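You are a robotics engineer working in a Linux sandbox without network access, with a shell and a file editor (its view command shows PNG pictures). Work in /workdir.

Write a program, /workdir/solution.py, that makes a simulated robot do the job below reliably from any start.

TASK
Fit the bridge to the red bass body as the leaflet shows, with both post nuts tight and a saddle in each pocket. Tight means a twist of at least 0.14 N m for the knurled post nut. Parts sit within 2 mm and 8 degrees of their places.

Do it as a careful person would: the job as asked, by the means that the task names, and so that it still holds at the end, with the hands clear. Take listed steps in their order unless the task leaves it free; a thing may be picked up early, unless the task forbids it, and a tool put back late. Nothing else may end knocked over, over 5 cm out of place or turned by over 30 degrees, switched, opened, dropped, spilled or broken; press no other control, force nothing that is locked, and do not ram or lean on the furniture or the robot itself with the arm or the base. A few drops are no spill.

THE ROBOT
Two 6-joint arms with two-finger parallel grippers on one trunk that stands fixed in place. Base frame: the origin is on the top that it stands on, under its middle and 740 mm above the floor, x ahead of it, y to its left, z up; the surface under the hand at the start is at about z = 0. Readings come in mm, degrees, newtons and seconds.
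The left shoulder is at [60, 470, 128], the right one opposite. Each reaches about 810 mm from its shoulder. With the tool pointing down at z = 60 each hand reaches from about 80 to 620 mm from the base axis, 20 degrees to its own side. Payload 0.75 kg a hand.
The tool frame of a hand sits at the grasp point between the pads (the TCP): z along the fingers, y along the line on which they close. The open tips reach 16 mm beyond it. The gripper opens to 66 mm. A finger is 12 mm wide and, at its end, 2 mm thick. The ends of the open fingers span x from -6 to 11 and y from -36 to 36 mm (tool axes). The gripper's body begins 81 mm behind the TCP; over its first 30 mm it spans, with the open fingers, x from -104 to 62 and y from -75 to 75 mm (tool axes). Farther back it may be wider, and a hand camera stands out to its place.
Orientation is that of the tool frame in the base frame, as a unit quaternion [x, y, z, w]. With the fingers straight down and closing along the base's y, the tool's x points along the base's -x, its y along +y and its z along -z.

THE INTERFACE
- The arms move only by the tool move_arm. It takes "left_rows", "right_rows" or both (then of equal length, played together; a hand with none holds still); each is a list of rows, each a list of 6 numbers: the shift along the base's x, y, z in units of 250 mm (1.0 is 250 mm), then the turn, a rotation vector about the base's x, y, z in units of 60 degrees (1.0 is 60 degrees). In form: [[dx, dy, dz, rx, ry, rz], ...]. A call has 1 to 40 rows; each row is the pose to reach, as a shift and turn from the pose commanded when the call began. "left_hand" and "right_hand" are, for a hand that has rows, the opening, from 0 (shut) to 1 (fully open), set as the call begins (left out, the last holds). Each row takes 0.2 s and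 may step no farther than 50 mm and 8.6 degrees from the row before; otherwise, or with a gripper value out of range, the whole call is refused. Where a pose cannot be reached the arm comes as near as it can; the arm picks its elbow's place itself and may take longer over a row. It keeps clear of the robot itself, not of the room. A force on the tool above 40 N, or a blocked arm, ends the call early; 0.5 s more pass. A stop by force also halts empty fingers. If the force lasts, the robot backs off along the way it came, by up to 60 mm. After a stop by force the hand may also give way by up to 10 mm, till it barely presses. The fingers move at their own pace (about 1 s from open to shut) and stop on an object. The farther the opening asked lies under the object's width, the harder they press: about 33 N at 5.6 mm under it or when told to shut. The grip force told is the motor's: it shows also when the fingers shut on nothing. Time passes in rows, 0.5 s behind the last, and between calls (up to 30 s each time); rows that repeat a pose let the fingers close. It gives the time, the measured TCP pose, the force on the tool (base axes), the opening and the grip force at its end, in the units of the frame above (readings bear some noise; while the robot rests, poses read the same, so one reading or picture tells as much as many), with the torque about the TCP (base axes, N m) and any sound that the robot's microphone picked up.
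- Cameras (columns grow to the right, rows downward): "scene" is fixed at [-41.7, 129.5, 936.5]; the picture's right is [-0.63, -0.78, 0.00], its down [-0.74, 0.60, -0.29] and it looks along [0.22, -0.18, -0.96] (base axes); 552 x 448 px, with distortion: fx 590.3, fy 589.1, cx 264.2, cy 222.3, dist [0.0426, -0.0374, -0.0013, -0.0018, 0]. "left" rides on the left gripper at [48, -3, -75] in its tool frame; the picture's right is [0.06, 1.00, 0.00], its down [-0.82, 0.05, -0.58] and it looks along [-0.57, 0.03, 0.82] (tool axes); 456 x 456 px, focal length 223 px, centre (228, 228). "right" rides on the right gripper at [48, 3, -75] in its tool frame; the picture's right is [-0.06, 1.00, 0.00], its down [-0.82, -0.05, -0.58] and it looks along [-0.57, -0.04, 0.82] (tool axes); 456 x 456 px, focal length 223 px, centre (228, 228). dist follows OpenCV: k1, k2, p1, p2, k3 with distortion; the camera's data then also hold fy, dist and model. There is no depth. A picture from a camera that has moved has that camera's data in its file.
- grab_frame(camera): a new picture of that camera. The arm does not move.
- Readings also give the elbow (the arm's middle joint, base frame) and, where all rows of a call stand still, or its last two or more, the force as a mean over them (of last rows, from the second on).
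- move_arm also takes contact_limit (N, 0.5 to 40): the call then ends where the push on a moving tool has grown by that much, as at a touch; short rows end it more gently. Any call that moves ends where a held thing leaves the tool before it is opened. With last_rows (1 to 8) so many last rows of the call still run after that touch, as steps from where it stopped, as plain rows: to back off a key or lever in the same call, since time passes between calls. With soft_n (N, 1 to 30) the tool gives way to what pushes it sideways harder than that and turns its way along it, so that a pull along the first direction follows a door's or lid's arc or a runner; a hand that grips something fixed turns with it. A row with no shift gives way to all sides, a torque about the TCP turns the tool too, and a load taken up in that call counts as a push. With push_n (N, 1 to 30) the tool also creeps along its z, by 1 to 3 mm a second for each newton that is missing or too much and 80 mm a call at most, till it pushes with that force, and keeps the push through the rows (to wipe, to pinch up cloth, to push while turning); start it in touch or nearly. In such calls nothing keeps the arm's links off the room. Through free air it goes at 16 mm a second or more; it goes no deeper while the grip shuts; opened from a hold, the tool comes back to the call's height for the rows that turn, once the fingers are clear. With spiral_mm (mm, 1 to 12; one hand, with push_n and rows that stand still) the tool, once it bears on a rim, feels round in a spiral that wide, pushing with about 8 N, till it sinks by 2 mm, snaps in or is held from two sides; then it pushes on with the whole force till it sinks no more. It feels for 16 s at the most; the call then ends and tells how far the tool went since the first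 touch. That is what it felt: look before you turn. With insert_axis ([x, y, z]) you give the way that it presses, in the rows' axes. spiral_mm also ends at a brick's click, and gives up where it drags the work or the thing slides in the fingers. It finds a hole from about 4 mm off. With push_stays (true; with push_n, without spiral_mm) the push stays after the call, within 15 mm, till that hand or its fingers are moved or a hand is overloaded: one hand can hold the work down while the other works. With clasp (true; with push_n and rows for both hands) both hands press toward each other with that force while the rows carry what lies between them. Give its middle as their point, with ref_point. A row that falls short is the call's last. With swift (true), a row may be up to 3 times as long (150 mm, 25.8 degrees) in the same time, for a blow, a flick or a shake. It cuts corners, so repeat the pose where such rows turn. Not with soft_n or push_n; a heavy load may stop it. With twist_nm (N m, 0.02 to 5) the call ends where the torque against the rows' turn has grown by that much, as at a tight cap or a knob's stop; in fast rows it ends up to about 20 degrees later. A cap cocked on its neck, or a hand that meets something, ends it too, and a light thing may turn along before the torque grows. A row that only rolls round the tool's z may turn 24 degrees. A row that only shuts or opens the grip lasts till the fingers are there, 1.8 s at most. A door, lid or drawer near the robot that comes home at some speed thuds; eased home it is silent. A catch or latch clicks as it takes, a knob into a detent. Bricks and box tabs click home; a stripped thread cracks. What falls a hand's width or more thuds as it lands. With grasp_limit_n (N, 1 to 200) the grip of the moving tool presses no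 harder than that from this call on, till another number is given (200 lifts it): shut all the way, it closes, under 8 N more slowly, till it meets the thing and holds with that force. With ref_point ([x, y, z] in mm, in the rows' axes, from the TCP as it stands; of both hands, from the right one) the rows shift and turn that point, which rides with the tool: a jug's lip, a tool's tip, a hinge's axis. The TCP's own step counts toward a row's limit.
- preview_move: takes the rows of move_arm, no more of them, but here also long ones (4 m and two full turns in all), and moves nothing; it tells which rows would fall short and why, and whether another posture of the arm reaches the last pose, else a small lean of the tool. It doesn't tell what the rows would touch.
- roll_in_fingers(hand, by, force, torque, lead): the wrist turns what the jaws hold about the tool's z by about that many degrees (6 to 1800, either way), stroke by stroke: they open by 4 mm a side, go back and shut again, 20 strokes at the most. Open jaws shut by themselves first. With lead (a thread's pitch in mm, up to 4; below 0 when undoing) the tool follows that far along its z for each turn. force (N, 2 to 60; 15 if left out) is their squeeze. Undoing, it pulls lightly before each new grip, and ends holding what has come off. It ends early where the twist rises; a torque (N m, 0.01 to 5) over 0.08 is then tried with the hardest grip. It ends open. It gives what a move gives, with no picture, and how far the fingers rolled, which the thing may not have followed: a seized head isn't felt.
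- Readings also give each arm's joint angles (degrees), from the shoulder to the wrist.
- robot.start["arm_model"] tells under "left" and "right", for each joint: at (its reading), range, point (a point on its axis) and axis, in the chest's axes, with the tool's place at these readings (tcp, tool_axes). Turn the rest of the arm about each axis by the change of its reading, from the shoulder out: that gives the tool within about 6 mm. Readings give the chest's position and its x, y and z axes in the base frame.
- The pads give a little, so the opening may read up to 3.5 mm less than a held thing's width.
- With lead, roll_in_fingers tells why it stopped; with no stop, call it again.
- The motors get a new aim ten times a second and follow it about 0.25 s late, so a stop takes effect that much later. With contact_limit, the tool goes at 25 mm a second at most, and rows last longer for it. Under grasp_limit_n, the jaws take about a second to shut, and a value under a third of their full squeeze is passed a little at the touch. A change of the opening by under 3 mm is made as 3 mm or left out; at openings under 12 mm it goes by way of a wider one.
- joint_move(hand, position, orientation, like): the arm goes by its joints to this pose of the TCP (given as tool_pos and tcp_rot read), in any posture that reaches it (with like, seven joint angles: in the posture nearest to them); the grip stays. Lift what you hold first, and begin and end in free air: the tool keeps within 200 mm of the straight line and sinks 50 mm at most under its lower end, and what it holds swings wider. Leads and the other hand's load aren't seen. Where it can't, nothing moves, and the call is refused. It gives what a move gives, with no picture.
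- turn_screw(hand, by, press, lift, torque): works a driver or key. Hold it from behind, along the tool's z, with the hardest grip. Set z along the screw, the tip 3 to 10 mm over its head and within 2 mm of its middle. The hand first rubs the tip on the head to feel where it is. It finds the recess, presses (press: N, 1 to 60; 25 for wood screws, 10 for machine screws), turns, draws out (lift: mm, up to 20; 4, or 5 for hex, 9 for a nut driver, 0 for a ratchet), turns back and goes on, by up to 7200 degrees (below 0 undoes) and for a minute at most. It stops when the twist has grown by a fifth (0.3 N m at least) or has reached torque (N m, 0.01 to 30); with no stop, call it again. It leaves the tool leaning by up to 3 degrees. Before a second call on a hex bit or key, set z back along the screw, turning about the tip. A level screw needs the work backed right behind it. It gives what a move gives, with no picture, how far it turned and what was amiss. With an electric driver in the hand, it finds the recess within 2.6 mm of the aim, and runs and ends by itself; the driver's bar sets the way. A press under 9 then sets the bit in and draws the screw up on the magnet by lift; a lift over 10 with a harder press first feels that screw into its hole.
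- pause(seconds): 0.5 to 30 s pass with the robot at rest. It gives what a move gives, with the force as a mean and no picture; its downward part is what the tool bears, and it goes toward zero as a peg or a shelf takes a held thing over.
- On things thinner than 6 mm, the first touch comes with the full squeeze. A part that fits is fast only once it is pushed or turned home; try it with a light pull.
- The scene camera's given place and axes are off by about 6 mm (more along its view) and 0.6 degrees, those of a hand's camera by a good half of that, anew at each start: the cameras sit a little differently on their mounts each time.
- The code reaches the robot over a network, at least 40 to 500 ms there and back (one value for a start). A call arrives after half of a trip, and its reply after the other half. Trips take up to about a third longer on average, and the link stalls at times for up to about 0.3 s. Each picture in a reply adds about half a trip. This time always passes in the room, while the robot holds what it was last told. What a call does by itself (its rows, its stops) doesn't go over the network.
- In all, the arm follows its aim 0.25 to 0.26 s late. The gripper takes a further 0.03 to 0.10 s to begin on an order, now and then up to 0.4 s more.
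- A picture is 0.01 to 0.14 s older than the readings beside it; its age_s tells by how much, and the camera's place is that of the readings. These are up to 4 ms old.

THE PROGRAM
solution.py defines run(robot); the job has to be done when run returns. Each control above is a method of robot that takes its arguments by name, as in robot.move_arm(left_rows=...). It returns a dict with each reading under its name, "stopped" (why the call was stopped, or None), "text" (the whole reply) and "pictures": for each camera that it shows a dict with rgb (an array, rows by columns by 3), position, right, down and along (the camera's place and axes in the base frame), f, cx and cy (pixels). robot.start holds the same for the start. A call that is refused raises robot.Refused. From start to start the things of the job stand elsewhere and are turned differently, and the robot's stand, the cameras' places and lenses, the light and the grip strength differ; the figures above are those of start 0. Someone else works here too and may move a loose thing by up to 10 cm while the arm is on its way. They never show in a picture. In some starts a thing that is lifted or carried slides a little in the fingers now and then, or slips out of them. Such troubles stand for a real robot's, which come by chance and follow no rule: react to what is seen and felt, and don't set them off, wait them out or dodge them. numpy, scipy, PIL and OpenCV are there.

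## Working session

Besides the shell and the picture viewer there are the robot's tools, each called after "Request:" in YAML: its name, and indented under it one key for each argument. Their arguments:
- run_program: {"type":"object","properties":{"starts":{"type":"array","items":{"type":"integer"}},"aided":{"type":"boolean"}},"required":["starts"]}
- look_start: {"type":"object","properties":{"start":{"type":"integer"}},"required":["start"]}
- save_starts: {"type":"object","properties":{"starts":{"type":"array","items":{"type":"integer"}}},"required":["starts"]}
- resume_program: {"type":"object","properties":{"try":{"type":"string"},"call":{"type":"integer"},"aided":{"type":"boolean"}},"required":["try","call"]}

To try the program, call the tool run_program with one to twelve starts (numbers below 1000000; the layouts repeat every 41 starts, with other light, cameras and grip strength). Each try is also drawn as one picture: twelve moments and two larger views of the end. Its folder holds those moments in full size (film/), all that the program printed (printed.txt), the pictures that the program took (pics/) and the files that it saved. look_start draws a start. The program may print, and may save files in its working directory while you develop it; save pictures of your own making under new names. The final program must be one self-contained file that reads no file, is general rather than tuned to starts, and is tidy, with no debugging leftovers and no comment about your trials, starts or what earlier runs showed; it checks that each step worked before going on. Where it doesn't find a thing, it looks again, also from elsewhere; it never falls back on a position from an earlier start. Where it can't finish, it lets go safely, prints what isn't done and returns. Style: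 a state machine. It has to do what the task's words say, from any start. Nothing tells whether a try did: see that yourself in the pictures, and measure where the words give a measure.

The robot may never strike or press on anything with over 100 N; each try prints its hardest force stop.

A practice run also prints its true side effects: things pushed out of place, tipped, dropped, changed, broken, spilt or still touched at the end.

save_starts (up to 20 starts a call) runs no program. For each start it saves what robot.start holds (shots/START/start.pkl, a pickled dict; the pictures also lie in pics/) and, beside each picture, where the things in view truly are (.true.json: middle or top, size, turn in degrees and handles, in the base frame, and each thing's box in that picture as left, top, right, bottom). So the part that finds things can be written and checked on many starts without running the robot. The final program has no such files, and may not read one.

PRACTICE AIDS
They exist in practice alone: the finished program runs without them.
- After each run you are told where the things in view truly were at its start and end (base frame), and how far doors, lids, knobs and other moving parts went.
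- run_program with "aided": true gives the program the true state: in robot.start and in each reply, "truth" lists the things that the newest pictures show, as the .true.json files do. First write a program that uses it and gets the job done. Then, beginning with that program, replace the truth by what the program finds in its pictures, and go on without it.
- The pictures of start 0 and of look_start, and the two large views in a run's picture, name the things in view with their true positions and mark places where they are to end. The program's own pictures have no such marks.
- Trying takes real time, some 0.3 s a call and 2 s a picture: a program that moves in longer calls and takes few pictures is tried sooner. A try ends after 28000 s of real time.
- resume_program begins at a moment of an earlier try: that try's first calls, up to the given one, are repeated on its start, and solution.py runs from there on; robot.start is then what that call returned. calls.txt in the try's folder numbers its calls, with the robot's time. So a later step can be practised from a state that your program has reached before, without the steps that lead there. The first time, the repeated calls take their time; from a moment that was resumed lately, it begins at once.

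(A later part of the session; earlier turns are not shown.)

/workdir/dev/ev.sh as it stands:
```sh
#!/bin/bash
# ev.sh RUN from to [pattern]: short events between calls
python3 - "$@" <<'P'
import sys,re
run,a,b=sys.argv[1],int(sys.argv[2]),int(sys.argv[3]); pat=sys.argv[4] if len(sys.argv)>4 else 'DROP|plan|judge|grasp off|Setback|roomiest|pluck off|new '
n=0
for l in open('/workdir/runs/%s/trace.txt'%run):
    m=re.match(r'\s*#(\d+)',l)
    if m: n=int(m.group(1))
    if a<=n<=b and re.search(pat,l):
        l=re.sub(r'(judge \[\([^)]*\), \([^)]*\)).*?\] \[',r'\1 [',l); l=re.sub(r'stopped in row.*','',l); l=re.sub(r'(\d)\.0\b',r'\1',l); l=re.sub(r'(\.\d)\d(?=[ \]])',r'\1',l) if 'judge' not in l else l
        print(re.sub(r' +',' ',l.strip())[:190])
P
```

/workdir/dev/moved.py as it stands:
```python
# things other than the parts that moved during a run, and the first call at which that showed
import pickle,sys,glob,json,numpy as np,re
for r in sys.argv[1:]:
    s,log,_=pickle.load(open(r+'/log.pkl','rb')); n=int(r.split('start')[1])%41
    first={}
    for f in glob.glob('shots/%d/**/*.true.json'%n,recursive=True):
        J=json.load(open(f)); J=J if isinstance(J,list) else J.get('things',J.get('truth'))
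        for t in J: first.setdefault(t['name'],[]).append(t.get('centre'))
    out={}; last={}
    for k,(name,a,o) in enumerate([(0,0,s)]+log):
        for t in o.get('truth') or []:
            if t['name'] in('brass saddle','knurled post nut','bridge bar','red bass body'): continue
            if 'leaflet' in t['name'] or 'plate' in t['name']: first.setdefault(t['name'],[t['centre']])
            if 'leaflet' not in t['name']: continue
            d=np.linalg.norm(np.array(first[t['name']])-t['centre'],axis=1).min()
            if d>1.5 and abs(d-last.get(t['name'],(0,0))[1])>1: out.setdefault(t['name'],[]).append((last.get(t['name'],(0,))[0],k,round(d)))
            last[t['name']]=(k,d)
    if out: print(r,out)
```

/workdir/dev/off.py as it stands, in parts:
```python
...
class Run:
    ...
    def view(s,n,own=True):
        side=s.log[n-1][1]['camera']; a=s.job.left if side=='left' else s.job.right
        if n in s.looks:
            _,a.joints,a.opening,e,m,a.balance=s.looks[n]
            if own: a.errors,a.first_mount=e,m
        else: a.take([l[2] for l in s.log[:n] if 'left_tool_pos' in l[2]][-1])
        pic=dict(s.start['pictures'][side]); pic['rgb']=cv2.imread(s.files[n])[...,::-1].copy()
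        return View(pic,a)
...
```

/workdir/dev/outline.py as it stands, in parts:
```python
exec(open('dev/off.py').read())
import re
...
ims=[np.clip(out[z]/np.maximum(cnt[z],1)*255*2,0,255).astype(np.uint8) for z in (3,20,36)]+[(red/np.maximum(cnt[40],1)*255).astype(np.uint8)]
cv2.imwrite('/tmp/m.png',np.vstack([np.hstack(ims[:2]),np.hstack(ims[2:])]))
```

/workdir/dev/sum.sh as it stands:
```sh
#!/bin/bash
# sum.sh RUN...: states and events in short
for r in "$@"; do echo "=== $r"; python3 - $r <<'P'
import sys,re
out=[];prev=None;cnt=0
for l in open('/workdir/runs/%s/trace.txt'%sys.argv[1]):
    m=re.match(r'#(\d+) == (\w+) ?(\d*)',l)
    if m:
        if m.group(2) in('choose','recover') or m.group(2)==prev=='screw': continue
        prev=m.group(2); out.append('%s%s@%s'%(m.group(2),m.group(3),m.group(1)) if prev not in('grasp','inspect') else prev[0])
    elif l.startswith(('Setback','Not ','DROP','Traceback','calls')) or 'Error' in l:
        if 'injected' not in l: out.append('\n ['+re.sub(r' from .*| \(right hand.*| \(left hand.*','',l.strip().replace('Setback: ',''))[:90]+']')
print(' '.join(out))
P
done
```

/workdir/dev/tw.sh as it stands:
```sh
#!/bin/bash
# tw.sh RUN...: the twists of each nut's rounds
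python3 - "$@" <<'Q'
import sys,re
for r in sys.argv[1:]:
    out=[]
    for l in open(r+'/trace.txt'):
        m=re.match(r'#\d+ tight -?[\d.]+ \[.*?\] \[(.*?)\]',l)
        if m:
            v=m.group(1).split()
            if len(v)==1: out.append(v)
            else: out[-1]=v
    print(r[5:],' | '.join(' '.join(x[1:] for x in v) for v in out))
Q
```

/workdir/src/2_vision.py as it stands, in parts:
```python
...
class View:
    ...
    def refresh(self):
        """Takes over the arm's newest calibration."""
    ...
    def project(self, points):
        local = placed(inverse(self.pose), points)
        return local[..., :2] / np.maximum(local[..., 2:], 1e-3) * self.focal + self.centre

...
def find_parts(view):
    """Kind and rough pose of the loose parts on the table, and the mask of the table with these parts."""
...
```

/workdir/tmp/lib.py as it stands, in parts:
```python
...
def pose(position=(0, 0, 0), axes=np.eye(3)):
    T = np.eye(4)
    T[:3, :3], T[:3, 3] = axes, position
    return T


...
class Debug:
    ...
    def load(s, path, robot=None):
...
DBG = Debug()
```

```bash
cd /workdir && dev/sum.sh 056_start99; dev/ev.sh 056_start99 28 90 'plan|spot|tight r|Setback|grasp off|==' | cut -c1-150 | head -40; python3 - <<'P'
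import pickle
s,log,_=pickle.load(open('runs/056_start99/log.pkl','rb'))
for n in range(76,86):
    name,a,o=log[n-1]
    print(n,name,[k for k in a],o.get('left_tool_pos'),o.get('left_elbow'),o.get('left_wrist_force'),[ (t['centre'],t['yaw']) for t in o.get('truth',[]) if t['name']=='pickup leaflet'])
P
```

```text
=== 056_start99
survey@0 search0@30 search0@75 approach0@81 g set_down0@96 approach0@102 g fit_bar0@112 i approach1@126 g start_nut1@135 screw1@151 tighten1@195 tighten1@230 approach2@268 g start_nut2@277 screw2@291 tighten2@333 approach3@363 g fit_saddle3@374 i approach4@384 g fit_saddle4@395 i approach5@405 g fit_saddle5@416 i approach6@426 g fit_saddle6@435 i review@445 finish6@449 
 [calls 450 real s 1258 cpu 52]
#30 == choose
#30 == search 0
#75 == choose 0
#75 == search 0
#81 == choose 0
#81 == approach 0
#81 plan bar left 24.9 False [534.1 -18.0 15.2 -57.7 6.0 158.5]
#85 plan bar left 24.5 False [532.8 -19.3 11.2 -57.3 6.4 157.6]
#87 plan bar left 24 False [532.7 -19.4 11.3 -57.3 6.5 157.5]
#87 == grasp 0
76 move_arm ['right_rows', 'right_hand'] [315.7, 390.2, 294.8] [30.1, 477.1, 432.0] [2.6, -0.3, 0.2] []
77 grab_frame ['camera'] None None None []
78 move_arm ['right_rows', 'right_hand'] [315.8, 390.2, 295.2] [30.1, 477.1, 432.0] [1.9, 0.9, 0.1] [([592.0, 250.0, 133.0], -90.0)]
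79 grab_frame ['camera'] None None None [([592.0, 250.0, 133.0], -90.0)]
80 move_arm ['right_rows', 'right_hand'] [315.7, 390.3, 295.5] [30.1, 477.1, 432.0] [0.4, -0.5, 0.3] []
81 grab_frame ['camera'] None None None []
82 move_arm ['right_rows'] [315.6, 390.3, 295.6] [28.8, 477.3, 432.0] [0.5, 0.7, -0.1] [([592.0, 250.0, 133.0], -90.0)]
83 move_arm ['left_rows', 'left_hand'] [513.2, -6.6, 57.1] [219.0, 261.1, 285.2] [4.3, -6.2, 0.7] [([594.0, 245.0, 133.0], -89.0)]
84 move_arm ['left_rows', 'left_hand'] [512.9, -7.2, 56.2] [219.0, 261.1, 285.2] [-2.2, 3.5, -0.5] [([594.0, 245.0, 133.0], -89.0)]
85 grab_frame ['camera'] None None None [([594.0, 245.0, 133.0], -89.0)]
```

View /workdir/runs/056_start99/terrain.png

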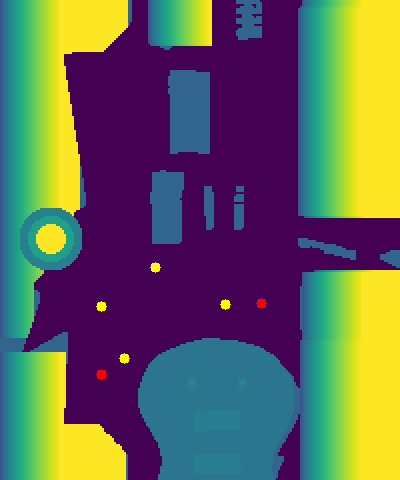

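```bash
cd /workdir && sed -n '/^def find_parts/,/^def [a-z_]*(/p' src/2_vision.py; sed -n '/^class View/,/^def [a-z_]*(/p' src/2_vision.py; cat > /tmp/t.py <<'P'
exec(open('dev/off.py').read())
DBG.quiet=True
R=Run('056_start99'); j=DBG.load('runs/056_start99/ck/030_search.pkl'); P=np.array([547,-22,8.]); ims=[]
for n in R.grabs:
    if n>85: break
    v=R.view(n)
    if n<30: v.arm.errors=j.arms[v.arm.side=='right'].errors; v.arm.first_mount=j.arms[v.arm.side=='right'].first_mount; v.refresh()
    u=v.project(P)
    if (u>0).all() and (u<456).all() and (P-v.pose[:3,3])@v.pose[:3,2]>0:
        f=find_parts(v)[0]; b=[X[:2,3].round() for k,X in f if k=='bar']
        print(n,v.arm.side,u.round(),v.pose[:3,3].round(),b)
        im=cv2.copyMakeBorder(v.rgb[...,::-1],70,70,70,70,0)[int(u[1]):int(u[1])+140,int(u[0]):int(u[0])+140].copy(); im=cv2.resize(im,None,fx=1.5,fy=1.5); cv2.putText(im,str(n),(2,14),0,.5,(0,255,255)); ims.append(im)
while len(ims)%6: ims.append(0*ims[0])
cv2.imwrite('/tmp/m.png',np.vstack([np.hstack(ims[i:i+6]) for i in range(0,len(ims),6)]))
P
python3 /tmp/t.py
```

```text
def find_parts(view):
    """Kind and rough pose of the loose parts on the table, and the mask of the table with these parts."""
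    colours, parts = view.colours(), []
    clear = colours.table.copy()
    for mask, kinds in ((colours.brass, ('saddle',)), (colours.grey, ('nut', 'bar'))):
        mask = cv2.morphologyEx(mask.astype(np.uint8), cv2.MORPH_OPEN if len(kinds) > 1 else cv2.MORPH_CLOSE,
                                np.ones((3, 3), np.uint8))
        for contour in cv2.findContours(mask, cv2.RETR_EXTERNAL, cv2.CHAIN_APPROX_NONE)[0]:
            if len(contour) < 10:
                continue
            blob = cv2.drawContours(np.zeros_like(mask), [contour], 0, 1, -1)
            rim = cv2.dilate(blob, np.ones((9, 9), np.uint8)) > cv2.dilate(blob, np.ones((5, 5), np.uint8))
            middle = view.on_level(np.argwhere(blob).mean(axis=0)[::-1], 7)
            ray = middle - view.pose[:3, 3]
            steep = -ray[2] / norm(ray)
            apart = colours.table[rim].mean() > (0.45 if steep > 0.85 or len(contour) > 150 else 0.7)
            if steep < 0.5 or norm(ray) > 560 or not apart or not view.shows(contour[:, 0]).all():
                continue
            outline = view.on_level(contour[:, 0], 7)[:, :2].astype(np.float32)
            size = np.sqrt(cv2.contourArea(outline) * steep) + norm(ray) / view.focal
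            centre, sides, angle = cv2.minAreaRect(outline)
            long, short = max(sides), min(sides)
            darker = np.median(view.image[blob > 0, 1]) < 0.9 * np.median(view.image[rim, 1])
            if 'saddle' in kinds and 10 < size < 21 and long * steep < 30:
                parts.append(('saddle', lying(*middle[:2], 0)))
            elif 'nut' in kinds and 11.5 < size < 21 and long * steep < 26 and darker:
                parts.append(('nut', lying(*middle[:2], 0)))
            elif 'bar' in kinds and 108 < long < 146 and 20 < short < 44 and not darker:
                rough = lying(*centre, angle + 90 * (sides[1] > sides[0]))
                fit = fit_edges(view, EDGES['bar'], rough, [8, 8, 4, 1, 1, 5], reaches=(5, 4, 3, 2, 1.5))
                if fit.share < 0.55:
                    continue
                parts.append(('bar', lying(*view.on_level(view.project(placed(fit.pose, [0, 0, 7])), 7)[:2],
                                           yaw_of(fit.pose))))
            else:
                continue
            clear |= cv2.dilate(blob, np.ones((7, 7), np.uint8)) > 0
    return parts, clear


def likely_spots(view, kind, spots):
class View:
    """A hand camera's picture, white-balanced by the table, with the fingers masked out."""

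    def __init__(self, picture, arm):
        self.arm, self.joints, self.opening = arm, arm.joints, arm.opening
        self.focal = picture['f']
        self.centre = np.array([picture['cx'], picture['cy']]) - 0.5
        self.rgb = picture['rgb']  #dbg
        image = cv2.GaussianBlur(picture['rgb'].astype(np.float32), (0, 0), 0.7)
        tint = self.tints(image)
        green = (tint.max(axis=2) < -0.06) & (tint.mean(axis=2) < -0.13) & (image[..., 1] > 40)
        if green.mean() > 0.08:
            red, blue = np.exp(np.array(TABLE_TINT) - np.median(tint[green], axis=0))
            arm.balance = np.array([red, 1, blue], np.float32)
        self.image = image * arm.balance
        self.refresh()

    @staticmethod
    def tints(image):
        """Log ratios of red and of blue to green."""
        return np.log((image[..., ::2] + 4) / (image[..., 1:2] + 4))

    def refresh(self):
        """Takes over the arm's newest calibration."""
        self.tool = self.arm.true_pose(self.joints)
        self.pose = self.tool @ self.arm.mount
        hidden = np.zeros(self.image.shape[:2], np.uint8)
        for side in (1, -1):
            back, tip, front, heel, far = self.project(placed(self.tool, finger_corners(side, self.opening)))
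            outline = [back + 6 * (far - back), back, tip, front, front + 6 * (heel - front)]
            cv2.fillPoly(hidden, [np.round(outline).astype(np.int32)], 1)
        self.hidden = cv2.dilate(hidden, np.ones((5, 5), np.uint8)) > 0

    def cover(self, points):
        """Masks out a convex solid with these corners."""
        outline = cv2.convexHull(np.round(self.project(points)).astype(np.int32))
        covered = cv2.fillConvexPoly(np.zeros(self.hidden.shape, np.uint8), outline, 1)
        self.hidden |= cv2.dilate(covered, np.ones((5, 5), np.uint8)) > 0

    def project(self, points):
        local = placed(inverse(self.pose), points)
        return local[..., :2] / np.maximum(local[..., 2:], 1e-3) * self.focal + self.centre

    def on_level(self, pixels, height):
        flat = (np.asarray(pixels, float) - self.centre) / self.focal
        rays = np.concatenate([flat, np.ones_like(flat[..., :1])], axis=-1) @ self.pose[:3, :3].T
        return self.pose[:3, 3] + rays * (height - self.pose[2, 3]) / np.minimum(rays[..., 2:], -1e-3)

    def sample(self, pixels, image=None):
        pixels = pixels.astype(np.float32)
        return cv2.remap(self.image if image is None else image, pixels[..., 0], pixels[..., 1],
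                         cv2.INTER_CUBIC, borderMode=cv2.BORDER_REPLICATE)

    def lookup(self, mask, pixels, border=3):
        """The mask at these pixels; False beyond the picture."""
        size = np.array(mask.shape[::-1])
        index = np.round(np.clip(pixels, -1, size)).astype(int)
        inside = ((index >= border) & (index < size - border)).all(axis=-1)
        index = np.clip(index, 0, size - 1)
        return inside & mask[index[..., 1], index[..., 0]]

    def shows(self, pixels):
        return self.lookup(~self.hidden, pixels)

    def colours(self):
        """Masks of the table, of brass, of the red body and of what is black, grey or white."""
        red, blue = np.moveaxis(self.tints(cv2.GaussianBlur(self.image, (0, 0), 0.6)), 2, 0)
        table = (red + blue < -0.24) & (red < -0.05) & (blue > -0.5)
        brass = (blue < -0.5) & (red < 0.6)
        grey = ~table & (np.abs(red) < 0.3) & (np.abs(blue) < 0.33)
        return Colours(*(mask & ~self.hidden for mask in (table, brass, red > 0.6, grey)))


Colours = namedtuple('Colours', 'table brass red grey')
TABLE_TINT = (-0.2, -0.22)

# ------------------------------------------------------------------ edge models
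# An edge point is a row: place, tangent, outward direction, and the colour weights whose sum
# falls on the way out (all zero: any change of colour).

ANY = np.zeros(3)
LIGHT = np.array([0.3, 0.55, 0.15])


def segment(a, b, outward, colour, step=1.5, margin=0.1):
3 right [364.  95.] [ 371. -182.  281.] []
5 right [335. 192.] [ 377. -161.  308.] []
7 right [315. 262.] [ 229. -162.  305.] []
9 right [297. 304.] [  70. -163.  305.] []
12 left [17. 65.] [382. 177. 274.] []
14 left [ 51. 173.] [389. 156. 299.] []
16 left [ 83. 249.] [241. 157. 298.] []
18 left [111. 292.] [ 83. 157. 299.] []
21 right [324. 313.] [ 246. -373.  286.] []
23 right [ 50. 274.] [ 379. -416.  285.] []
33 right [ 65. 200.] [ 405. -218.  254.] []
35 right [355. 147.] [ 425. -166.  236.] []
37 right [ 56. 115.] [ 392. -114.  233.] []
39 right [209. 137.] [ 425. -112.  205.] []
41 right [320. 313.] [ 330. -356.  252.] []
50 left [337. 267.] [384. 221. 249.] []
53 right [167. 347.] [ 193. -375.  252.] []
56 left [116. 202.] [405. 246. 202.] []
58 left [359. 308.] [202. 219. 252.] []
64 left [332. 358.] [380. 330. 260.] []
66 left [  8. 201.] [415. 359. 268.] []
68 left [328. 396.] [217. 328. 260.] []
73 right [264. 329.] [ 297. -323.  234.] []
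75 right [123. 342.] [ 336. -456.  235.] []
77 right [274. 276.] [ 323. -185.  251.] []
79 right [239. 196.] [ 510. -393.  302.] []
81 right [211. 242.] [265. -12. 234.] [array([545., -20.])]
85 left [231. 161.] [497.  -4. 138.] [array([542., -21.])]
```

View /tmp/m.png

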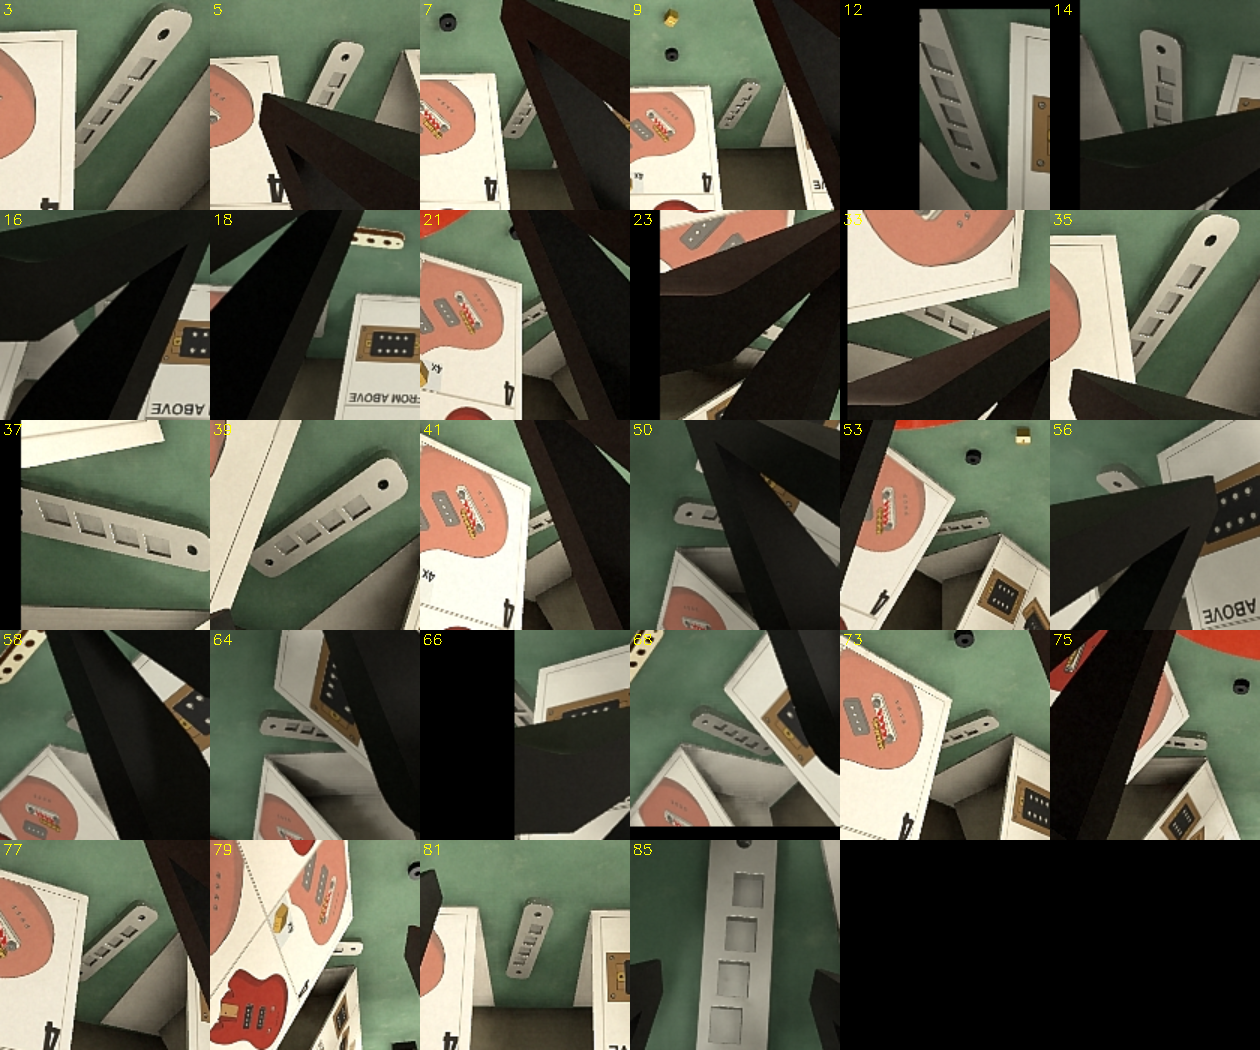

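Request:
run_program:
  starts: [124,126,129,131,134,135,138,139,142,145,148,150]
  aided: true

```text
start 124: the program ran to its end; ended at 1116 s after 393 calls; force stops 0; side effects: none; picture: runs/057_start124/film.png
truly, at the start (base frame, mm): bridge bar middle [300.0, -111.0, 5.0], turned -93.0 degrees; brass saddle middle [160.0, -127.0, 8.0], turned 94.0 degrees; brass saddle middle [317.0, -68.0, 8.0], turned -100.0 degrees; brass saddle middle [457.0, -12.0, 8.0], turned 179.0 degrees; brass saddle middle [147.0, -74.0, 8.0], turned -48.0 degrees; knurled post nut middle [289.0, -1.0, 5.0], turned 169.0 degrees; knurled post nut middle [344.0, 14.0, 5.0], turned -170.0 degrees; alnico bar middle [308.0, 485.0, 18.0], turned -90.0 degrees; brass base plate middle [233.0, 485.0, 26.0], turned -90.0 degrees; pickup leaflet middle [592.0, 300.0, 133.0], turned -90.0 degrees; red bass body middle [333.0, -374.0, 32.0], turned -90.0 degrees; bridge leaflet middle [592.0, -230.0, 133.0], turned -90.0 degrees; pole piece middle [251.0, 161.0, 19.0], turned 90.0 degrees; pole piece middle [215.0, 161.0, 19.0], turned 90.0 degrees; pole piece middle [251.0, 59.0, 19.0], turned 90.0 degrees; wound coil middle [378.0, 110.0, 6.0], turned -93.0 degrees
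truly, at the end (base frame, mm): bridge bar middle [324.0, -241.0, 52.0], turned -89.0 degrees; brass saddle middle [315.0, -240.0, 60.0], turned 91.0 degrees; brass saddle middle [353.0, -243.0, 60.0], turned -89.0 degrees; brass saddle middle [296.0, -238.0, 60.0], turned -89.0 degrees; brass saddle middle [334.0, -241.0, 60.0], turned -88.0 degrees; knurled post nut middle [275.0, -242.0, 62.0], turned 26.0 degrees; knurled post nut middle [375.0, -240.0, 62.0], turned 17.0 degrees; red bass body middle [328.0, -375.0, 32.0], turned -88.0 degrees; alnico bar middle [308.0, 485.0, 18.0], turned -90.0 degrees; brass base plate middle [233.0, 485.0, 26.0], turned -90.0 degrees; pickup leaflet middle [592.0, 300.0, 133.0], turned -90.0 degrees; pole piece middle [251.0, 161.0, 19.0], turned 90.0 degrees; bridge leaflet middle [592.0, -230.0, 133.0], turned -90.0 degrees; pole piece middle [215.0, 161.0, 19.0], turned 90.0 degrees; pole piece middle [251.0, 127.0, 19.0], turned 90.0 degrees; pole piece middle [215.0, 127.0, 19.0], turned 90.0 degrees
calls 393 real s 1122 cpu 23

start 126: the program ran to its end; ended at 2111 s after 801 calls; force stops 0; side effects: none; picture: runs/057_start126/film.png
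truly, at the start (base frame, mm): bridge bar middle [367.0, -84.0, 5.0], turned -112.0 degrees; brass saddle middle [217.0, -1.0, 8.0], turned 34.0 degrees; brass saddle middle [460.0, -111.0, 8.0], turned -110.0 degrees; brass saddle middle [472.0, -38.0, 8.0], turned 79.0 degrees; brass saddle middle [173.0, -174.0, 8.0], turned -31.0 degrees; knurled post nut middle [103.0, -78.0, 5.0], turned -93.0 degrees; knurled post nut middle [479.0, 7.0, 5.0], turned -99.0 degrees; alnico bar middle [358.0, 485.0, 18.0], turned -90.0 degrees; brass base plate middle [283.0, 485.0, 26.0], turned -90.0 degrees; pickup leaflet middle [642.0, 300.0, 133.0], turned -90.0 degrees; red bass body middle [383.0, -374.0, 32.0], turned -90.0 degrees; pole piece middle [301.0, 161.0, 19.0], turned 90.0 degrees; pole piece middle [265.0, 161.0, 19.0], turned 90.0 degrees; pole piece middle [301.0, 127.0, 19.0], turned 90.0 degrees; pole piece middle [265.0, 127.0, 19.0], turned 90.0 degrees; wound coil middle [368.0, 110.0, 6.0], turned -88.0 degrees
truly, at the end (base frame, mm): bridge bar middle [381.0, -241.0, 52.0], turned -90.0 degrees; brass saddle middle [391.0, -241.0, 60.0], turned 90.0 degrees; brass saddle middle [371.0, -240.0, 60.0], turned -90.0 degrees; brass saddle middle [353.0, -238.0, 60.0], turned 90.0 degrees; brass saddle middle [409.0, -244.0, 60.0], turned -90.0 degrees; knurled post nut middle [430.0, -240.0, 62.0], turned 17.0 degrees; knurled post nut middle [330.0, -241.0, 62.0], turned 78.0 degrees; red bass body middle [381.0, -375.0, 32.0], turned -90.0 degrees; brass base plate middle [283.0, 485.0, 26.0], turned -90.0 degrees; alnico bar middle [358.0, 485.0, 18.0], turned -90.0 degrees; pole piece middle [301.0, 161.0, 19.0], turned 90.0 degrees;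 pole piece middle [265.0, 161.0, 19.0], turned 90.0 degrees; pole piece middle [301.0, 127.0, 19.0], turned 90.0 degrees; pickup leaflet middle [642.0, 300.0, 133.0], turned -90.0 degrees; pole piece middle [265.0, 127.0, 19.0], turned 90.0 degrees; wound coil middle [368.0, 110.0, 6.0], turned -88.0 degrees
calls 801 real s 2409 cpu 31

start 129: the program ran to its end; ended at 1422 s after 417 calls; force stops 0; side effects: none; picture: runs/057_start129/film.png
truly, at the start (base frame, mm): bridge bar middle [354.0, -20.0, 5.0], turned -97.0 degrees; brass saddle middle [304.0, -74.0, 8.0], turned 59.0 degrees; brass saddle middle [402.0, 71.0, 8.0], turned 169.0 degrees; brass saddle middle [114.0, -94.0, 8.0], turned 86.0 degrees; knurled post nut middle [449.0, 45.0, 5.0], turned 28.0 degrees; knurled post nut middle [237.0, 44.0, 5.0], turned -28.0 degrees; pole piece middle [251.0, 109.0, 19.0], turned 90.0 degrees; pole piece middle [251.0, 143.0, 19.0], turned 90.0 degrees; wound coil middle [378.0, 160.0, 6.0], turned -93.0 degrees; wound coil middle [318.0, 160.0, 6.0], turned -88.0 degrees; pole piece middle [215.0, 109.0, 19.0], turned 90.0 degrees; pole piece middle [251.0, 177.0, 19.0], turned 90.0 degrees; pole piece middle [215.0, 143.0, 19.0], turned 90.0 degrees; pole piece middle [215.0, 177.0, 19.0], turned 90.0 degrees; pole piece middle [251.0, 211.0, 19.0], turned 90.0 degrees; pole piece middle [215.0, 211.0, 19.0], turned 90.0 degrees
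truly, at the end (base frame, mm): bridge bar middle [327.0, -190.0, 52.0], turned -89.0 degrees; brass saddle middle [299.0, -187.0, 60.0], turned 91.0 degrees; brass saddle middle [337.0, -191.0, 60.0], turned 91.0 degrees; brass saddle middle [317.0, -189.0, 60.0], turned -89.0 degrees; brass saddle middle [355.0, -192.0, 60.0], turned 90.0 degrees; knurled post nut middle [277.0, -192.0, 62.0], turned -84.0 degrees; knurled post nut middle [377.0, -190.0, 62.0], turned -144.0 degrees; red bass body middle [329.0, -325.0, 32.0], turned -89.0 degrees; pole piece middle [251.0, 211.0, 19.0], turned 90.0 degrees; pole piece middle [215.0, 211.0, 19.0], turned 90.0 degrees; pole piece middle [251.0, 177.0, 19.0], turned 90.0 degrees; pole piece middle [215.0, 177.0, 19.0], turned 90.0 degrees; wound coil middle [318.0, 160.0, 6.0], turned -88.0 degrees; wound coil middle [378.0, 160.0, 6.0], turned -93.0 degrees; pole piece middle [251.0, 143.0, 19.0], turned 90.0 degrees; pole piece middle [215.0, 143.0, 19.0], turned 90.0 degrees
Setback: the saddle is not as it was
calls 417 real s 1309 cpu 32

start 131: the program ran to its end; ended at 2192 s after 786 calls; force stops 0; side effects: none; picture: runs/057_start131/film.png
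truly, at the start (base frame, mm): bridge bar middle [468.0, -19.0, 5.0], turned -86.0 degrees; brass saddle middle [296.0, -28.0, 8.0], turned -119.0 degrees; brass saddle middle [329.0, 88.0, 8.0], turned 162.0 degrees; brass saddle middle [200.0, 4.0, 8.0], turned 155.0 degrees; knurled post nut middle [401.0, 69.0, 5.0], turned 80.0 degrees; knurled post nut middle [373.0, 5.0, 5.0], turned -52.0 degrees; pole piece middle [301.0, 159.0, 19.0], turned 90.0 degrees; pole piece middle [265.0, 159.0, 19.0], turned 90.0 degrees; pole piece middle [301.0, 193.0, 19.0], turned 90.0 degrees; pole piece middle [265.0, 193.0, 19.0], turned 90.0 degrees; pole piece middle [301.0, 227.0, 19.0], turned 90.0 degrees; wound coil middle [368.0, 210.0, 6.0], turned -88.0 degrees; pole piece middle [265.0, 227.0, 19.0], turned 90.0 degrees; wound coil middle [428.0, 210.0, 6.0], turned -93.0 degrees; pole piece middle [301.0, 261.0, 19.0], turned 90.0 degrees; pole piece middle [265.0, 261.0, 19.0], turned 90.0 degrees
truly, at the end (base frame, mm): bridge bar middle [380.0, -139.0, 52.0], turned -90.0 degrees; brass saddle middle [370.0, -138.0, 60.0], turned 91.0 degrees; brass saddle middle [351.0, -136.0, 60.0], turned 90.0 degrees; brass saddle middle [389.0, -140.0, 60.0], turned -90.0 degrees; brass saddle middle [408.0, -142.0, 60.0], turned 90.0 degrees; knurled post nut middle [330.0, -140.0, 62.0], turned 101.0 degrees; knurled post nut middle [430.0, -139.0, 62.0], turned 148.0 degrees; pole piece middle [301.0, 261.0, 19.0], turned 90.0 degrees; pole piece middle [265.0, 261.0, 19.0], turned 90.0 degrees; red bass body middle [381.0, -273.0, 32.0], turned -89.0 degrees; pole piece middle [301.0, 227.0, 19.0], turned 90.0 degrees; pole piece middle [265.0, 227.0,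 19.0], turned 90.0 degrees; pole piece middle [301.0, 193.0, 19.0], turned 90.0 degrees; wound coil middle [368.0, 210.0, 6.0], turned -88.0 degrees; pole piece middle [265.0, 193.0, 19.0], turned 90.0 degrees; wound coil middle [428.0, 210.0, 6.0], turned -93.0 degrees
calls 786 real s 2342 cpu 37

start 134: the program ran to its end; ended at 1291 s after 381 calls; force stops 0; side effects: none; picture: runs/057_start134/film.png
truly, at the start (base frame, mm): bridge bar middle [416.0, -43.0, 5.0], turned -65.0 degrees; brass saddle middle [262.0, -157.0, 8.0], turned 152.0 degrees; brass saddle middle [142.0, -80.0, 8.0], turned -100.0 degrees; brass saddle middle [305.0, -133.0, 8.0], turned 51.0 degrees; brass saddle middle [460.0, -119.0, 8.0], turned -173.0 degrees; knurled post nut middle [340.0, -173.0, 5.0], turned -79.0 degrees; knurled post nut middle [226.0, -142.0, 5.0], turned 92.0 degrees; alnico bar middle [308.0, 435.0, 18.0], turned -90.0 degrees; brass base plate middle [233.0, 435.0, 26.0], turned -90.0 degrees; pickup leaflet middle [592.0, 250.0, 133.0], turned -90.0 degrees; red bass body middle [333.0, -424.0, 32.0], turned -90.0 degrees; bridge leaflet middle [592.0, -280.0, 133.0], turned -90.0 degrees; pole piece middle [251.0, 9.0, 19.0], turned 90.0 degrees; pole piece middle [215.0, 9.0, 19.0], turned 90.0 degrees; pole piece middle [251.0, 111.0, 19.0], turned 90.0 degrees; pole piece middle [215.0, 111.0, 19.0], turned 90.0 degrees
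truly, at the end (base frame, mm): bridge bar middle [322.0, -290.0, 52.0], turned -88.0 degrees; brass saddle middle [312.0, -289.0, 60.0], turned 92.0 degrees; brass saddle middle [350.0, -292.0, 60.0], turned -88.0 degrees; brass saddle middle [331.0, -291.0, 60.0], turned 92.0 degrees; brass saddle middle [293.0, -288.0, 60.0], turned 91.0 degrees; knurled post nut middle [272.0, -292.0, 62.0], turned 8.0 degrees; knurled post nut middle [372.0, -288.0, 62.0], turned -6.0 degrees; red bass body middle [327.0, -424.0, 32.0], turned -88.0 degrees; alnico bar middle [308.0, 435.0, 18.0], turned -90.0 degrees; brass base plate middle [233.0, 435.0, 26.0], turned -90.0 degrees; bridge leaflet middle [592.0, -280.0, 133.0], turned -90.0 degrees; pickup leaflet middle [592.0, 250.0, 133.0], turned -90.0 degrees; pole piece middle [251.0, 111.0, 19.0], turned 90.0 degrees; pole piece middle [215.0, 111.0, 19.0], turned 90.0 degrees; pole piece middle [251.0, 77.0, 19.0], turned 90.0 degrees; pole piece middle [215.0, 77.0, 19.0], turned 90.0 degrees
Setback: the bar is not as it was
calls 381 real s 1248 cpu 29

start 135: the program ran to its end; ended at 1485 s after 466 calls; force stops 0; side effects: none; picture: runs/057_start135/film.png
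truly, at the start (base frame, mm): bridge bar middle [427.0, 81.0, 5.0], turned -108.0 degrees; brass saddle middle [96.0, 177.0, 8.0], turned 82.0 degrees; brass saddle middle [392.0, 150.0, 8.0], turned 44.0 degrees; brass saddle middle [269.0, 147.0, 8.0], turned -25.0 degrees; brass saddle middle [320.0, 74.0, 8.0], turned 134.0 degrees; knurled post nut middle [156.0, -13.0, 5.0], turned 164.0 degrees; knurled post nut middle [270.0, 47.0, 5.0], turned 38.0 degrees; pole piece middle [301.0, 209.0, 19.0], turned 90.0 degrees; pole piece middle [301.0, 243.0, 19.0], turned 90.0 degrees; wound coil middle [368.0, 260.0, 6.0], turned -88.0 degrees; red bass body middle [383.0, -224.0, 32.0], turned -90.0 degrees; pole piece middle [301.0, 277.0, 19.0], turned 90.0 degrees; pole piece middle [265.0, 209.0, 19.0], turned 90.0 degrees; pole piece middle [265.0, 243.0, 19.0], turned 90.0 degrees; wound coil middle [428.0, 260.0, 6.0], turned -93.0 degrees; pole piece middle [301.0, 311.0, 19.0], turned 90.0 degrees
truly, at the end (base frame, mm): bridge bar middle [381.0, -90.0, 52.0], turned -90.0 degrees; brass saddle middle [353.0, -87.0, 60.0], turned 90.0 degrees; brass saddle middle [391.0, -91.0, 60.0], turned 90.0 degrees; brass saddle middle [372.0, -89.0, 60.0], turned -90.0 degrees; brass saddle middle [410.0, -93.0, 60.0], turned 90.0 degrees; knurled post nut middle [431.0, -90.0, 62.0], turned -6.0 degrees; knurled post nut middle [331.0, -91.0, 62.0], turned -126.0 degrees; pole piece middle [265.0, 311.0, 19.0], turned 90.0 degrees; pole piece middle [301.0, 277.0, 19.0], turned 90.0 degrees; pole piece middle [265.0, 277.0, 19.0], turned 90.0 degrees; pole piece middle [301.0, 243.0, 19.0], turned 90.0 degrees; pole piece middle [265.0, 243.0, 19.0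], turned 90.0 degrees; wound coil middle [368.0, 260.0, 6.0], turned -88.0 degrees; pole piece middle [301.0, 209.0, 19.0], turned 90.0 degrees; wound coil middle [428.0, 260.0, 6.0], turned -93.0 degrees; pole piece middle [265.0, 209.0, 19.0], turned 90.0 degrees
Setback: the left arm: stopped in row 11 (left hand): the held thing left the tool; the commanded pose is now 
Setback: the saddle is not as it was
calls 466 real s 1383 cpu 42

start 138: the program ran to its end; ended at 1521 s after 508 calls; force stops 0; side effects: none; picture: runs/057_start138/film.png
truly, at the start (base frame, mm): bridge bar middle [363.0, 24.0, 5.0], turned -87.0 degrees; brass saddle middle [306.0, 70.0, 8.0], turned -99.0 degrees; brass saddle middle [438.0, 142.0, 8.0], turned -101.0 degrees; brass saddle middle [125.0, 111.0, 8.0], turned 42.0 degrees; brass saddle middle [27.0, -195.0, 8.0], turned -123.0 degrees; knurled post nut middle [263.0, -3.0, 5.0], turned -5.0 degrees; knurled post nut middle [253.0, 38.0, 5.0], turned 127.0 degrees; wound coil middle [328.0, 210.0, 6.0], turned -93.0 degrees; pole piece middle [201.0, 159.0, 19.0], turned 90.0 degrees; wound coil middle [268.0, 210.0, 6.0], turned -88.0 degrees; red bass body middle [283.0, -274.0, 32.0], turned -90.0 degrees; pole piece middle [201.0, 193.0, 19.0], turned 90.0 degrees; pole piece middle [165.0, 159.0, 19.0], turned 90.0 degrees; pole piece middle [201.0, 227.0, 19.0], turned 90.0 degrees; bridge leaflet middle [545.0, -138.0, 133.0], turned -91.0 degrees; pole piece middle [165.0, 193.0, 19.0], turned 90.0 degrees
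truly, at the end (base frame, mm): bridge bar middle [279.0, -141.0, 52.0], turned -89.0 degrees; brass saddle middle [307.0, -143.0, 60.0], turned -89.0 degrees; brass saddle middle [269.0, -140.0, 60.0], turned -89.0 degrees; brass saddle middle [288.0, -142.0, 60.0], turned 91.0 degrees; brass saddle middle [250.0, -138.0, 60.0], turned -89.0 degrees; knurled post nut middle [228.0, -142.0, 62.0], turned 66.0 degrees; knurled post nut middle [328.0, -140.0, 62.0], turned -14.0 degrees; pickup leaflet middle [542.0, 400.0, 133.0], turned -90.0 degrees; red bass body middle [280.0, -275.0, 32.0], turned -89.0 degrees; pole piece middle [201.0, 261.0, 19.0], turned 90.0 degrees; wound coil middle [328.0, 210.0, 6.0], turned -93.0 degrees; pole piece middle [165.0, 261.0, 19.0], turned 90.0 degrees; pole piece middle [201.0, 227.0, 19.0], turned 90.0 degrees; wound coil middle [268.0, 210.0, 6.0], turned -88.0 degrees; pole piece middle [165.0, 227.0, 19.0], turned 90.0 degrees; pole piece middle [201.0, 193.0, 19.0], turned 90.0 degrees
calls 508 real s 1554 cpu 33

start 139: the program ran to its end; ended at 1612 s after 493 calls; force stops 0; side effects: none; picture: runs/057_start139/film.png
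truly, at the start (base frame, mm): bridge bar middle [449.0, 89.0, 5.0], turned 49.0 degrees; brass saddle middle [225.0, 39.0, 8.0], turned -47.0 degrees; brass saddle middle [166.0, 24.0, 8.0], turned 180.0 degrees; brass saddle middle [533.0, 198.0, 8.0], turned 152.0 degrees; brass saddle middle [149.0, 211.0, 8.0], turned 89.0 degrees; knurled post nut middle [307.0, 111.0, 5.0], turned 158.0 degrees; knurled post nut middle [322.0, 23.0, 5.0], turned 77.0 degrees; pole piece middle [301.0, 243.0, 19.0], turned 90.0 degrees; pole piece middle [301.0, 209.0, 19.0], turned 90.0 degrees; pole piece middle [301.0, 277.0, 19.0], turned 90.0 degrees; wound coil middle [368.0, 260.0, 6.0], turned -88.0 degrees; pole piece middle [265.0, 243.0, 19.0], turned 90.0 degrees; pole piece middle [301.0, 311.0, 19.0], turned 90.0 degrees; pole piece middle [265.0, 209.0, 19.0], turned 90.0 degrees; pole piece middle [265.0, 277.0, 19.0], turned 90.0 degrees; red bass body middle [383.0, -224.0, 32.0], turned -90.0 degrees
truly, at the end (base frame, mm): bridge bar middle [380.0, -91.0, 52.0], turned 90.0 degrees; brass saddle middle [389.0, -92.0, 60.0], turned -90.0 degrees; brass saddle middle [408.0, -94.0, 60.0], turned 91.0 degrees; brass saddle middle [351.0, -88.0, 60.0], turned 90.0 degrees; brass saddle middle [370.0, -90.0, 60.0], turned 90.0 degrees; knurled post nut middle [330.0, -92.0, 62.0], turned -1.0 degrees; knurled post nut middle [430.0, -90.0, 62.0], turned -35.0 degrees; pole piece middle [265.0, 311.0, 19.0], turned 90.0 degrees; pole piece middle [301.0, 277.0, 19.0], turned 90.0 degrees; pole piece middle [265.0, 277.0, 19.0], turned 90.0 degrees; pole piece middle [301.0, 243.0, 19.0], turned 90.0 degrees; wound coil middle [368.0, 260.0, 6.0], turned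 -88.0 degrees; pole piece middle [265.0, 243.0, 19.0], turned 90.0 degrees; wound coil middle [428.0, 260.0, 6.0], turned -93.0 degrees; pole piece middle [301.0, 209.0, 19.0], turned 90.0 degrees; pole piece middle [265.0, 209.0, 19.0], turned 90.0 degrees
Setback: the bar is not as it was
Setback: the right arm: stopped in row 8 (right hand): the held thing left the tool; the commanded pose is now
calls 493 real s 1514 cpu 40

start 142: the program ran to its end; ended at 1532 s after 447 calls; force stops 0; side effects: none; picture: runs/057_start142/film.png
truly, at the start (base frame, mm): bridge bar middle [421.0, 76.0, 5.0], turned 80.0 degrees; brass saddle middle [471.0, 132.0, 8.0], turned 14.0 degrees; brass saddle middle [246.0, 105.0, 8.0], turned 58.0 degrees; brass saddle middle [121.0, 125.0, 8.0], turned -20.0 degrees; brass saddle middle [100.0, 10.0, 8.0], turned -46.0 degrees; knurled post nut middle [192.0, -60.0, 5.0], turned 68.0 degrees; knurled post nut middle [321.0, 80.0, 5.0], turned 82.0 degrees; red bass body middle [383.0, -224.0, 32.0], turned -90.0 degrees; pole piece middle [301.0, 209.0, 19.0], turned 90.0 degrees; pole piece middle [265.0, 209.0, 19.0], turned 90.0 degrees; pole piece middle [301.0, 243.0, 19.0], turned 90.0 degrees; pole piece middle [265.0, 243.0, 19.0], turned 90.0 degrees; pole piece middle [301.0, 277.0, 19.0], turned 90.0 degrees; pole piece middle [265.0, 277.0, 19.0], turned 90.0 degrees; wound coil middle [368.0, 260.0, 6.0], turned -88.0 degrees; pole piece middle [301.0, 311.0, 19.0], turned 90.0 degrees
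truly, at the end (base frame, mm): bridge bar middle [383.0, -89.0, 52.0], turned 90.0 degrees; brass saddle middle [373.0, -88.0, 60.0], turned -90.0 degrees; brass saddle middle [392.0, -90.0, 60.0], turned 90.0 degrees; brass saddle middle [412.0, -92.0, 60.0], turned -90.0 degrees; brass saddle middle [355.0, -86.0, 60.0], turned -90.0 degrees; knurled post nut middle [433.0, -90.0, 62.0], turned 9.0 degrees; knurled post nut middle [333.0, -90.0, 62.0], turned -81.0 degrees; pole piece middle [301.0, 311.0, 19.0], turned 90.0 degrees; pole piece middle [265.0, 311.0, 19.0], turned 90.0 degrees; pole piece middle [301.0, 277.0, 19.0], turned 90.0 degrees; pole piece middle [265.0, 277.0, 19.0], turned 90.0 degrees; pole piece middle [301.0, 243.0, 19.0], turned 90.0 degrees; pole piece middle [265.0, 243.0, 19.0], turned 90.0 degrees; wound coil middle [368.0, 260.0, 6.0], turned -88.0 degrees; pole piece middle [301.0, 209.0, 19.0], turned 90.0 degrees; pole piece middle [265.0, 209.0, 19.0], turned 90.0 degrees
Setback: the saddle is not as it was
calls 447 real s 1391 cpu 42

start 145: the program ran to its end; ended at 1171 s after 402 calls; force stops 0; side effects: none; picture: runs/057_start145/film.png
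truly, at the start (base frame, mm): bridge bar middle [424.0, -104.0, 5.0], turned -86.0 degrees; brass saddle middle [151.0, -160.0, 8.0], turned -113.0 degrees; brass saddle middle [277.0, -128.0, 8.0], turned -41.0 degrees; brass saddle middle [441.0, 38.0, 8.0], turned 90.0 degrees; brass saddle middle [405.0, -6.0, 8.0], turned 154.0 degrees; knurled post nut middle [191.0, -136.0, 5.0], turned -20.0 degrees; knurled post nut middle [107.0, -18.0, 5.0], turned 138.0 degrees; pole piece middle [301.0, 59.0, 19.0], turned 90.0 degrees; pole piece middle [265.0, 59.0, 19.0], turned 90.0 degrees; pole piece middle [301.0, 93.0, 19.0], turned 90.0 degrees; pole piece middle [265.0, 93.0, 19.0], turned 90.0 degrees; pole piece middle [301.0, 127.0, 19.0], turned 90.0 degrees; pole piece middle [265.0, 127.0, 19.0], turned 90.0 degrees; wound coil middle [368.0, 110.0, 6.0], turned -88.0 degrees; pole piece middle [301.0, 161.0, 19.0], turned 90.0 degrees; pole piece middle [265.0, 161.0, 19.0], turned 90.0 degrees
truly, at the end (base frame, mm): bridge bar middle [379.0, -240.0, 52.0], turned -89.0 degrees; brass saddle middle [408.0, -242.0, 60.0], turned -90.0 degrees; brass saddle middle [388.0, -241.0, 60.0], turned -89.0 degrees; brass saddle middle [350.0, -237.0, 60.0], turned 91.0 degrees; brass saddle middle [369.0, -238.0, 60.0], turned 91.0 degrees; knurled post nut middle [429.0, -239.0, 62.0], turned 131.0 degrees; knurled post nut middle [329.0, -241.0, 62.0], turned 1.0 degrees; red bass body middle [380.0, -374.0, 32.0], turned -89.0 degrees; brass base plate middle [283.0, 485.0, 26.0], turned -90.0 degrees; alnico bar middle [358.0, 485.0, 18.0], turned -90.0 degrees; pole piece middle [301.0, 161.0, 19.0], turned 90.0 degrees; pole piece middle [265.0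, 161.0, 19.0], turned 90.0 degrees; pole piece middle [301.0, 127.0, 19.0], turned 90.0 degrees; pole piece middle [265.0, 127.0, 19.0], turned 90.0 degrees; pickup leaflet middle [642.0, 300.0, 133.0], turned -90.0 degrees; wound coil middle [368.0, 110.0, 6.0], turned -88.0 degrees
calls 402 real s 1140 cpu 28

start 148: the program ran to its end; ended at 1401 s after 416 calls; force stops 0; side effects: none; picture: runs/057_start148/film.png
truly, at the start (base frame, mm): bridge bar middle [425.0, -67.0, 5.0], turned -92.0 degrees; brass saddle middle [282.0, -61.0, 8.0], turned 140.0 degrees; brass saddle middle [115.0, -107.0, 8.0], turned -97.0 degrees; brass saddle middle [328.0, 58.0, 8.0], turned -38.0 degrees; brass saddle middle [338.0, -77.0, 8.0], turned 20.0 degrees; knurled post nut middle [291.0, 47.0, 5.0], turned -23.0 degrees; knurled post nut middle [356.0, 3.0, 5.0], turned -161.0 degrees; red bass body middle [383.0, -324.0, 32.0], turned -90.0 degrees; pole piece middle [301.0, 109.0, 19.0], turned 90.0 degrees; pole piece middle [265.0, 109.0, 19.0], turned 90.0 degrees; pole piece middle [301.0, 143.0, 19.0], turned 90.0 degrees; pole piece middle [265.0, 143.0, 19.0], turned 90.0 degrees; pole piece middle [301.0, 177.0, 19.0], turned 90.0 degrees; pole piece middle [265.0, 177.0, 19.0], turned 90.0 degrees; wound coil middle [368.0, 160.0, 6.0], turned -88.0 degrees; pole piece middle [301.0, 211.0, 19.0], turned 90.0 degrees
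truly, at the end (base frame, mm): bridge bar middle [378.0, -191.0, 52.0], turned -90.0 degrees; brass saddle middle [387.0, -192.0, 60.0], turned 90.0 degrees; brass saddle middle [407.0, -193.0, 60.0], turned -90.0 degrees; brass saddle middle [369.0, -190.0, 60.0], turned -90.0 degrees; brass saddle middle [350.0, -188.0, 60.0], turned -90.0 degrees; knurled post nut middle [328.0, -192.0, 62.0], turned 176.0 degrees; knurled post nut middle [428.0, -190.0, 62.0], turned 82.0 degrees; red bass body middle [380.0, -325.0, 32.0], turned -89.0 degrees; pole piece middle [301.0, 211.0, 19.0], turned 90.0 degrees; pole piece middle [265.0, 211.0, 19.0], turned 90.0 degrees; pole piece middle [301.0, 177.0, 19.0], turned 90.0 degrees; pole piece middle [265.0, 177.0, 19.0], turned 90.0 degrees; wound coil middle [368.0, 160.0, 6.0], turned -88.0 degrees; pole piece middle [301.0, 143.0, 19.0], turned 90.0 degrees; pole piece middle [265.0, 143.0, 19.0], turned 90.0 degrees; wound coil middle [428.0, 160.0, 6.0], turned -93.0 degrees
Setback: the right arm: stopped in row 7 (right hand): the held thing left the tool; the commanded pose is now
calls 416 real s 1324 cpu 25

start 150: the program ran to its end; ended at 1684 s after 585 calls; force stops 0; side effects: none; picture: runs/057_start150/film.png
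truly, at the start (base frame, mm): bridge bar middle [462.0, -17.0, 5.0], turned -82.0 degrees; brass saddle middle [185.0, 11.0, 8.0], turned 93.0 degrees; brass saddle middle [253.0, 9.0, 8.0], turned -172.0 degrees; brass saddle middle [350.0, 32.0, 8.0], turned -89.0 degrees; brass saddle middle [147.0, -162.0, 8.0], turned -113.0 degrees; knurled post nut middle [482.0, 93.0, 5.0], turned -14.0 degrees; knurled post nut middle [357.0, -50.0, 5.0], turned 129.0 degrees; pole piece middle [301.0, 109.0, 19.0], turned 90.0 degrees; pole piece middle [265.0, 109.0, 19.0], turned 90.0 degrees; pole piece middle [301.0, 143.0, 19.0], turned 90.0 degrees; pole piece middle [265.0, 143.0, 19.0], turned 90.0 degrees; pole piece middle [301.0, 177.0, 19.0], turned 90.0 degrees; pole piece middle [265.0, 177.0, 19.0], turned 90.0 degrees; red bass body middle [383.0, -324.0, 32.0], turned -90.0 degrees; wound coil middle [368.0, 160.0, 6.0], turned -88.0 degrees; pole piece middle [301.0, 211.0, 19.0], turned 90.0 degrees
truly, at the end (base frame, mm): bridge bar middle [378.0, -190.0, 52.0], turned -89.0 degrees; brass saddle middle [406.0, -193.0, 60.0], turned 91.0 degrees; brass saddle middle [388.0, -191.0, 60.0], turned -89.0 degrees; brass saddle middle [350.0, -188.0, 60.0], turned -89.0 degrees; brass saddle middle [368.0, -189.0, 60.0], turned -89.0 degrees; knurled post nut middle [328.0, -192.0, 62.0], turned 153.0 degrees; knurled post nut middle [428.0, -190.0, 62.0], turned -17.0 degrees; red bass body middle [380.0, -325.0, 32.0], turned -89.0 degrees; brass base plate middle [283.0, 535.0, 26.0], turned -90.0 degrees; alnico bar middle [358.0, 535.0, 18.0], turned -90.0 degrees; pole piece middle [301.0, 211.0, 19.0], turned 90.0 degrees; pole piece middle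 [265.0, 211.0, 19.0], turned 90.0 degrees; pole piece middle [301.0, 177.0, 19.0], turned 90.0 degrees; pole piece middle [265.0, 177.0, 19.0], turned 90.0 degrees; pole piece middle [301.0, 143.0, 19.0], turned 90.0 degrees; wound coil middle [368.0, 160.0, 6.0], turned -88.0 degrees
calls 585 real s 1806 cpu 30
```

```bash
cd /workdir; dev/tw.sh runs/057_*; grep -c "tight route" runs/057_*/trace.txt | grep -v ":0"; python3 dev/moved.py runs/057_*; grep -c "== search" runs/057_*/trace.txt | grep -v ":0"
```

```text
057_start124 .18 .17 | .31
057_start126 .14 .15 .18 .16 .15 .12 .16 | .13 .17 .18 .15 .16 .15
057_start129 .31 | .22
057_start131 .11 .12 .18 .13 .14 .14 .2 | .15 .17 .16 .13 .18
057_start134 .24 | .37
057_start135 .22 | .23
057_start138 .2 | .14 .12 .21
057_start139 .2 | .19 .21
057_start142 .24 | .25
057_start145 .18 .2 | .31
057_start148 .24 | .18 .19
057_start150 .17 .16 .17 .15 .14 .16 | .26
```

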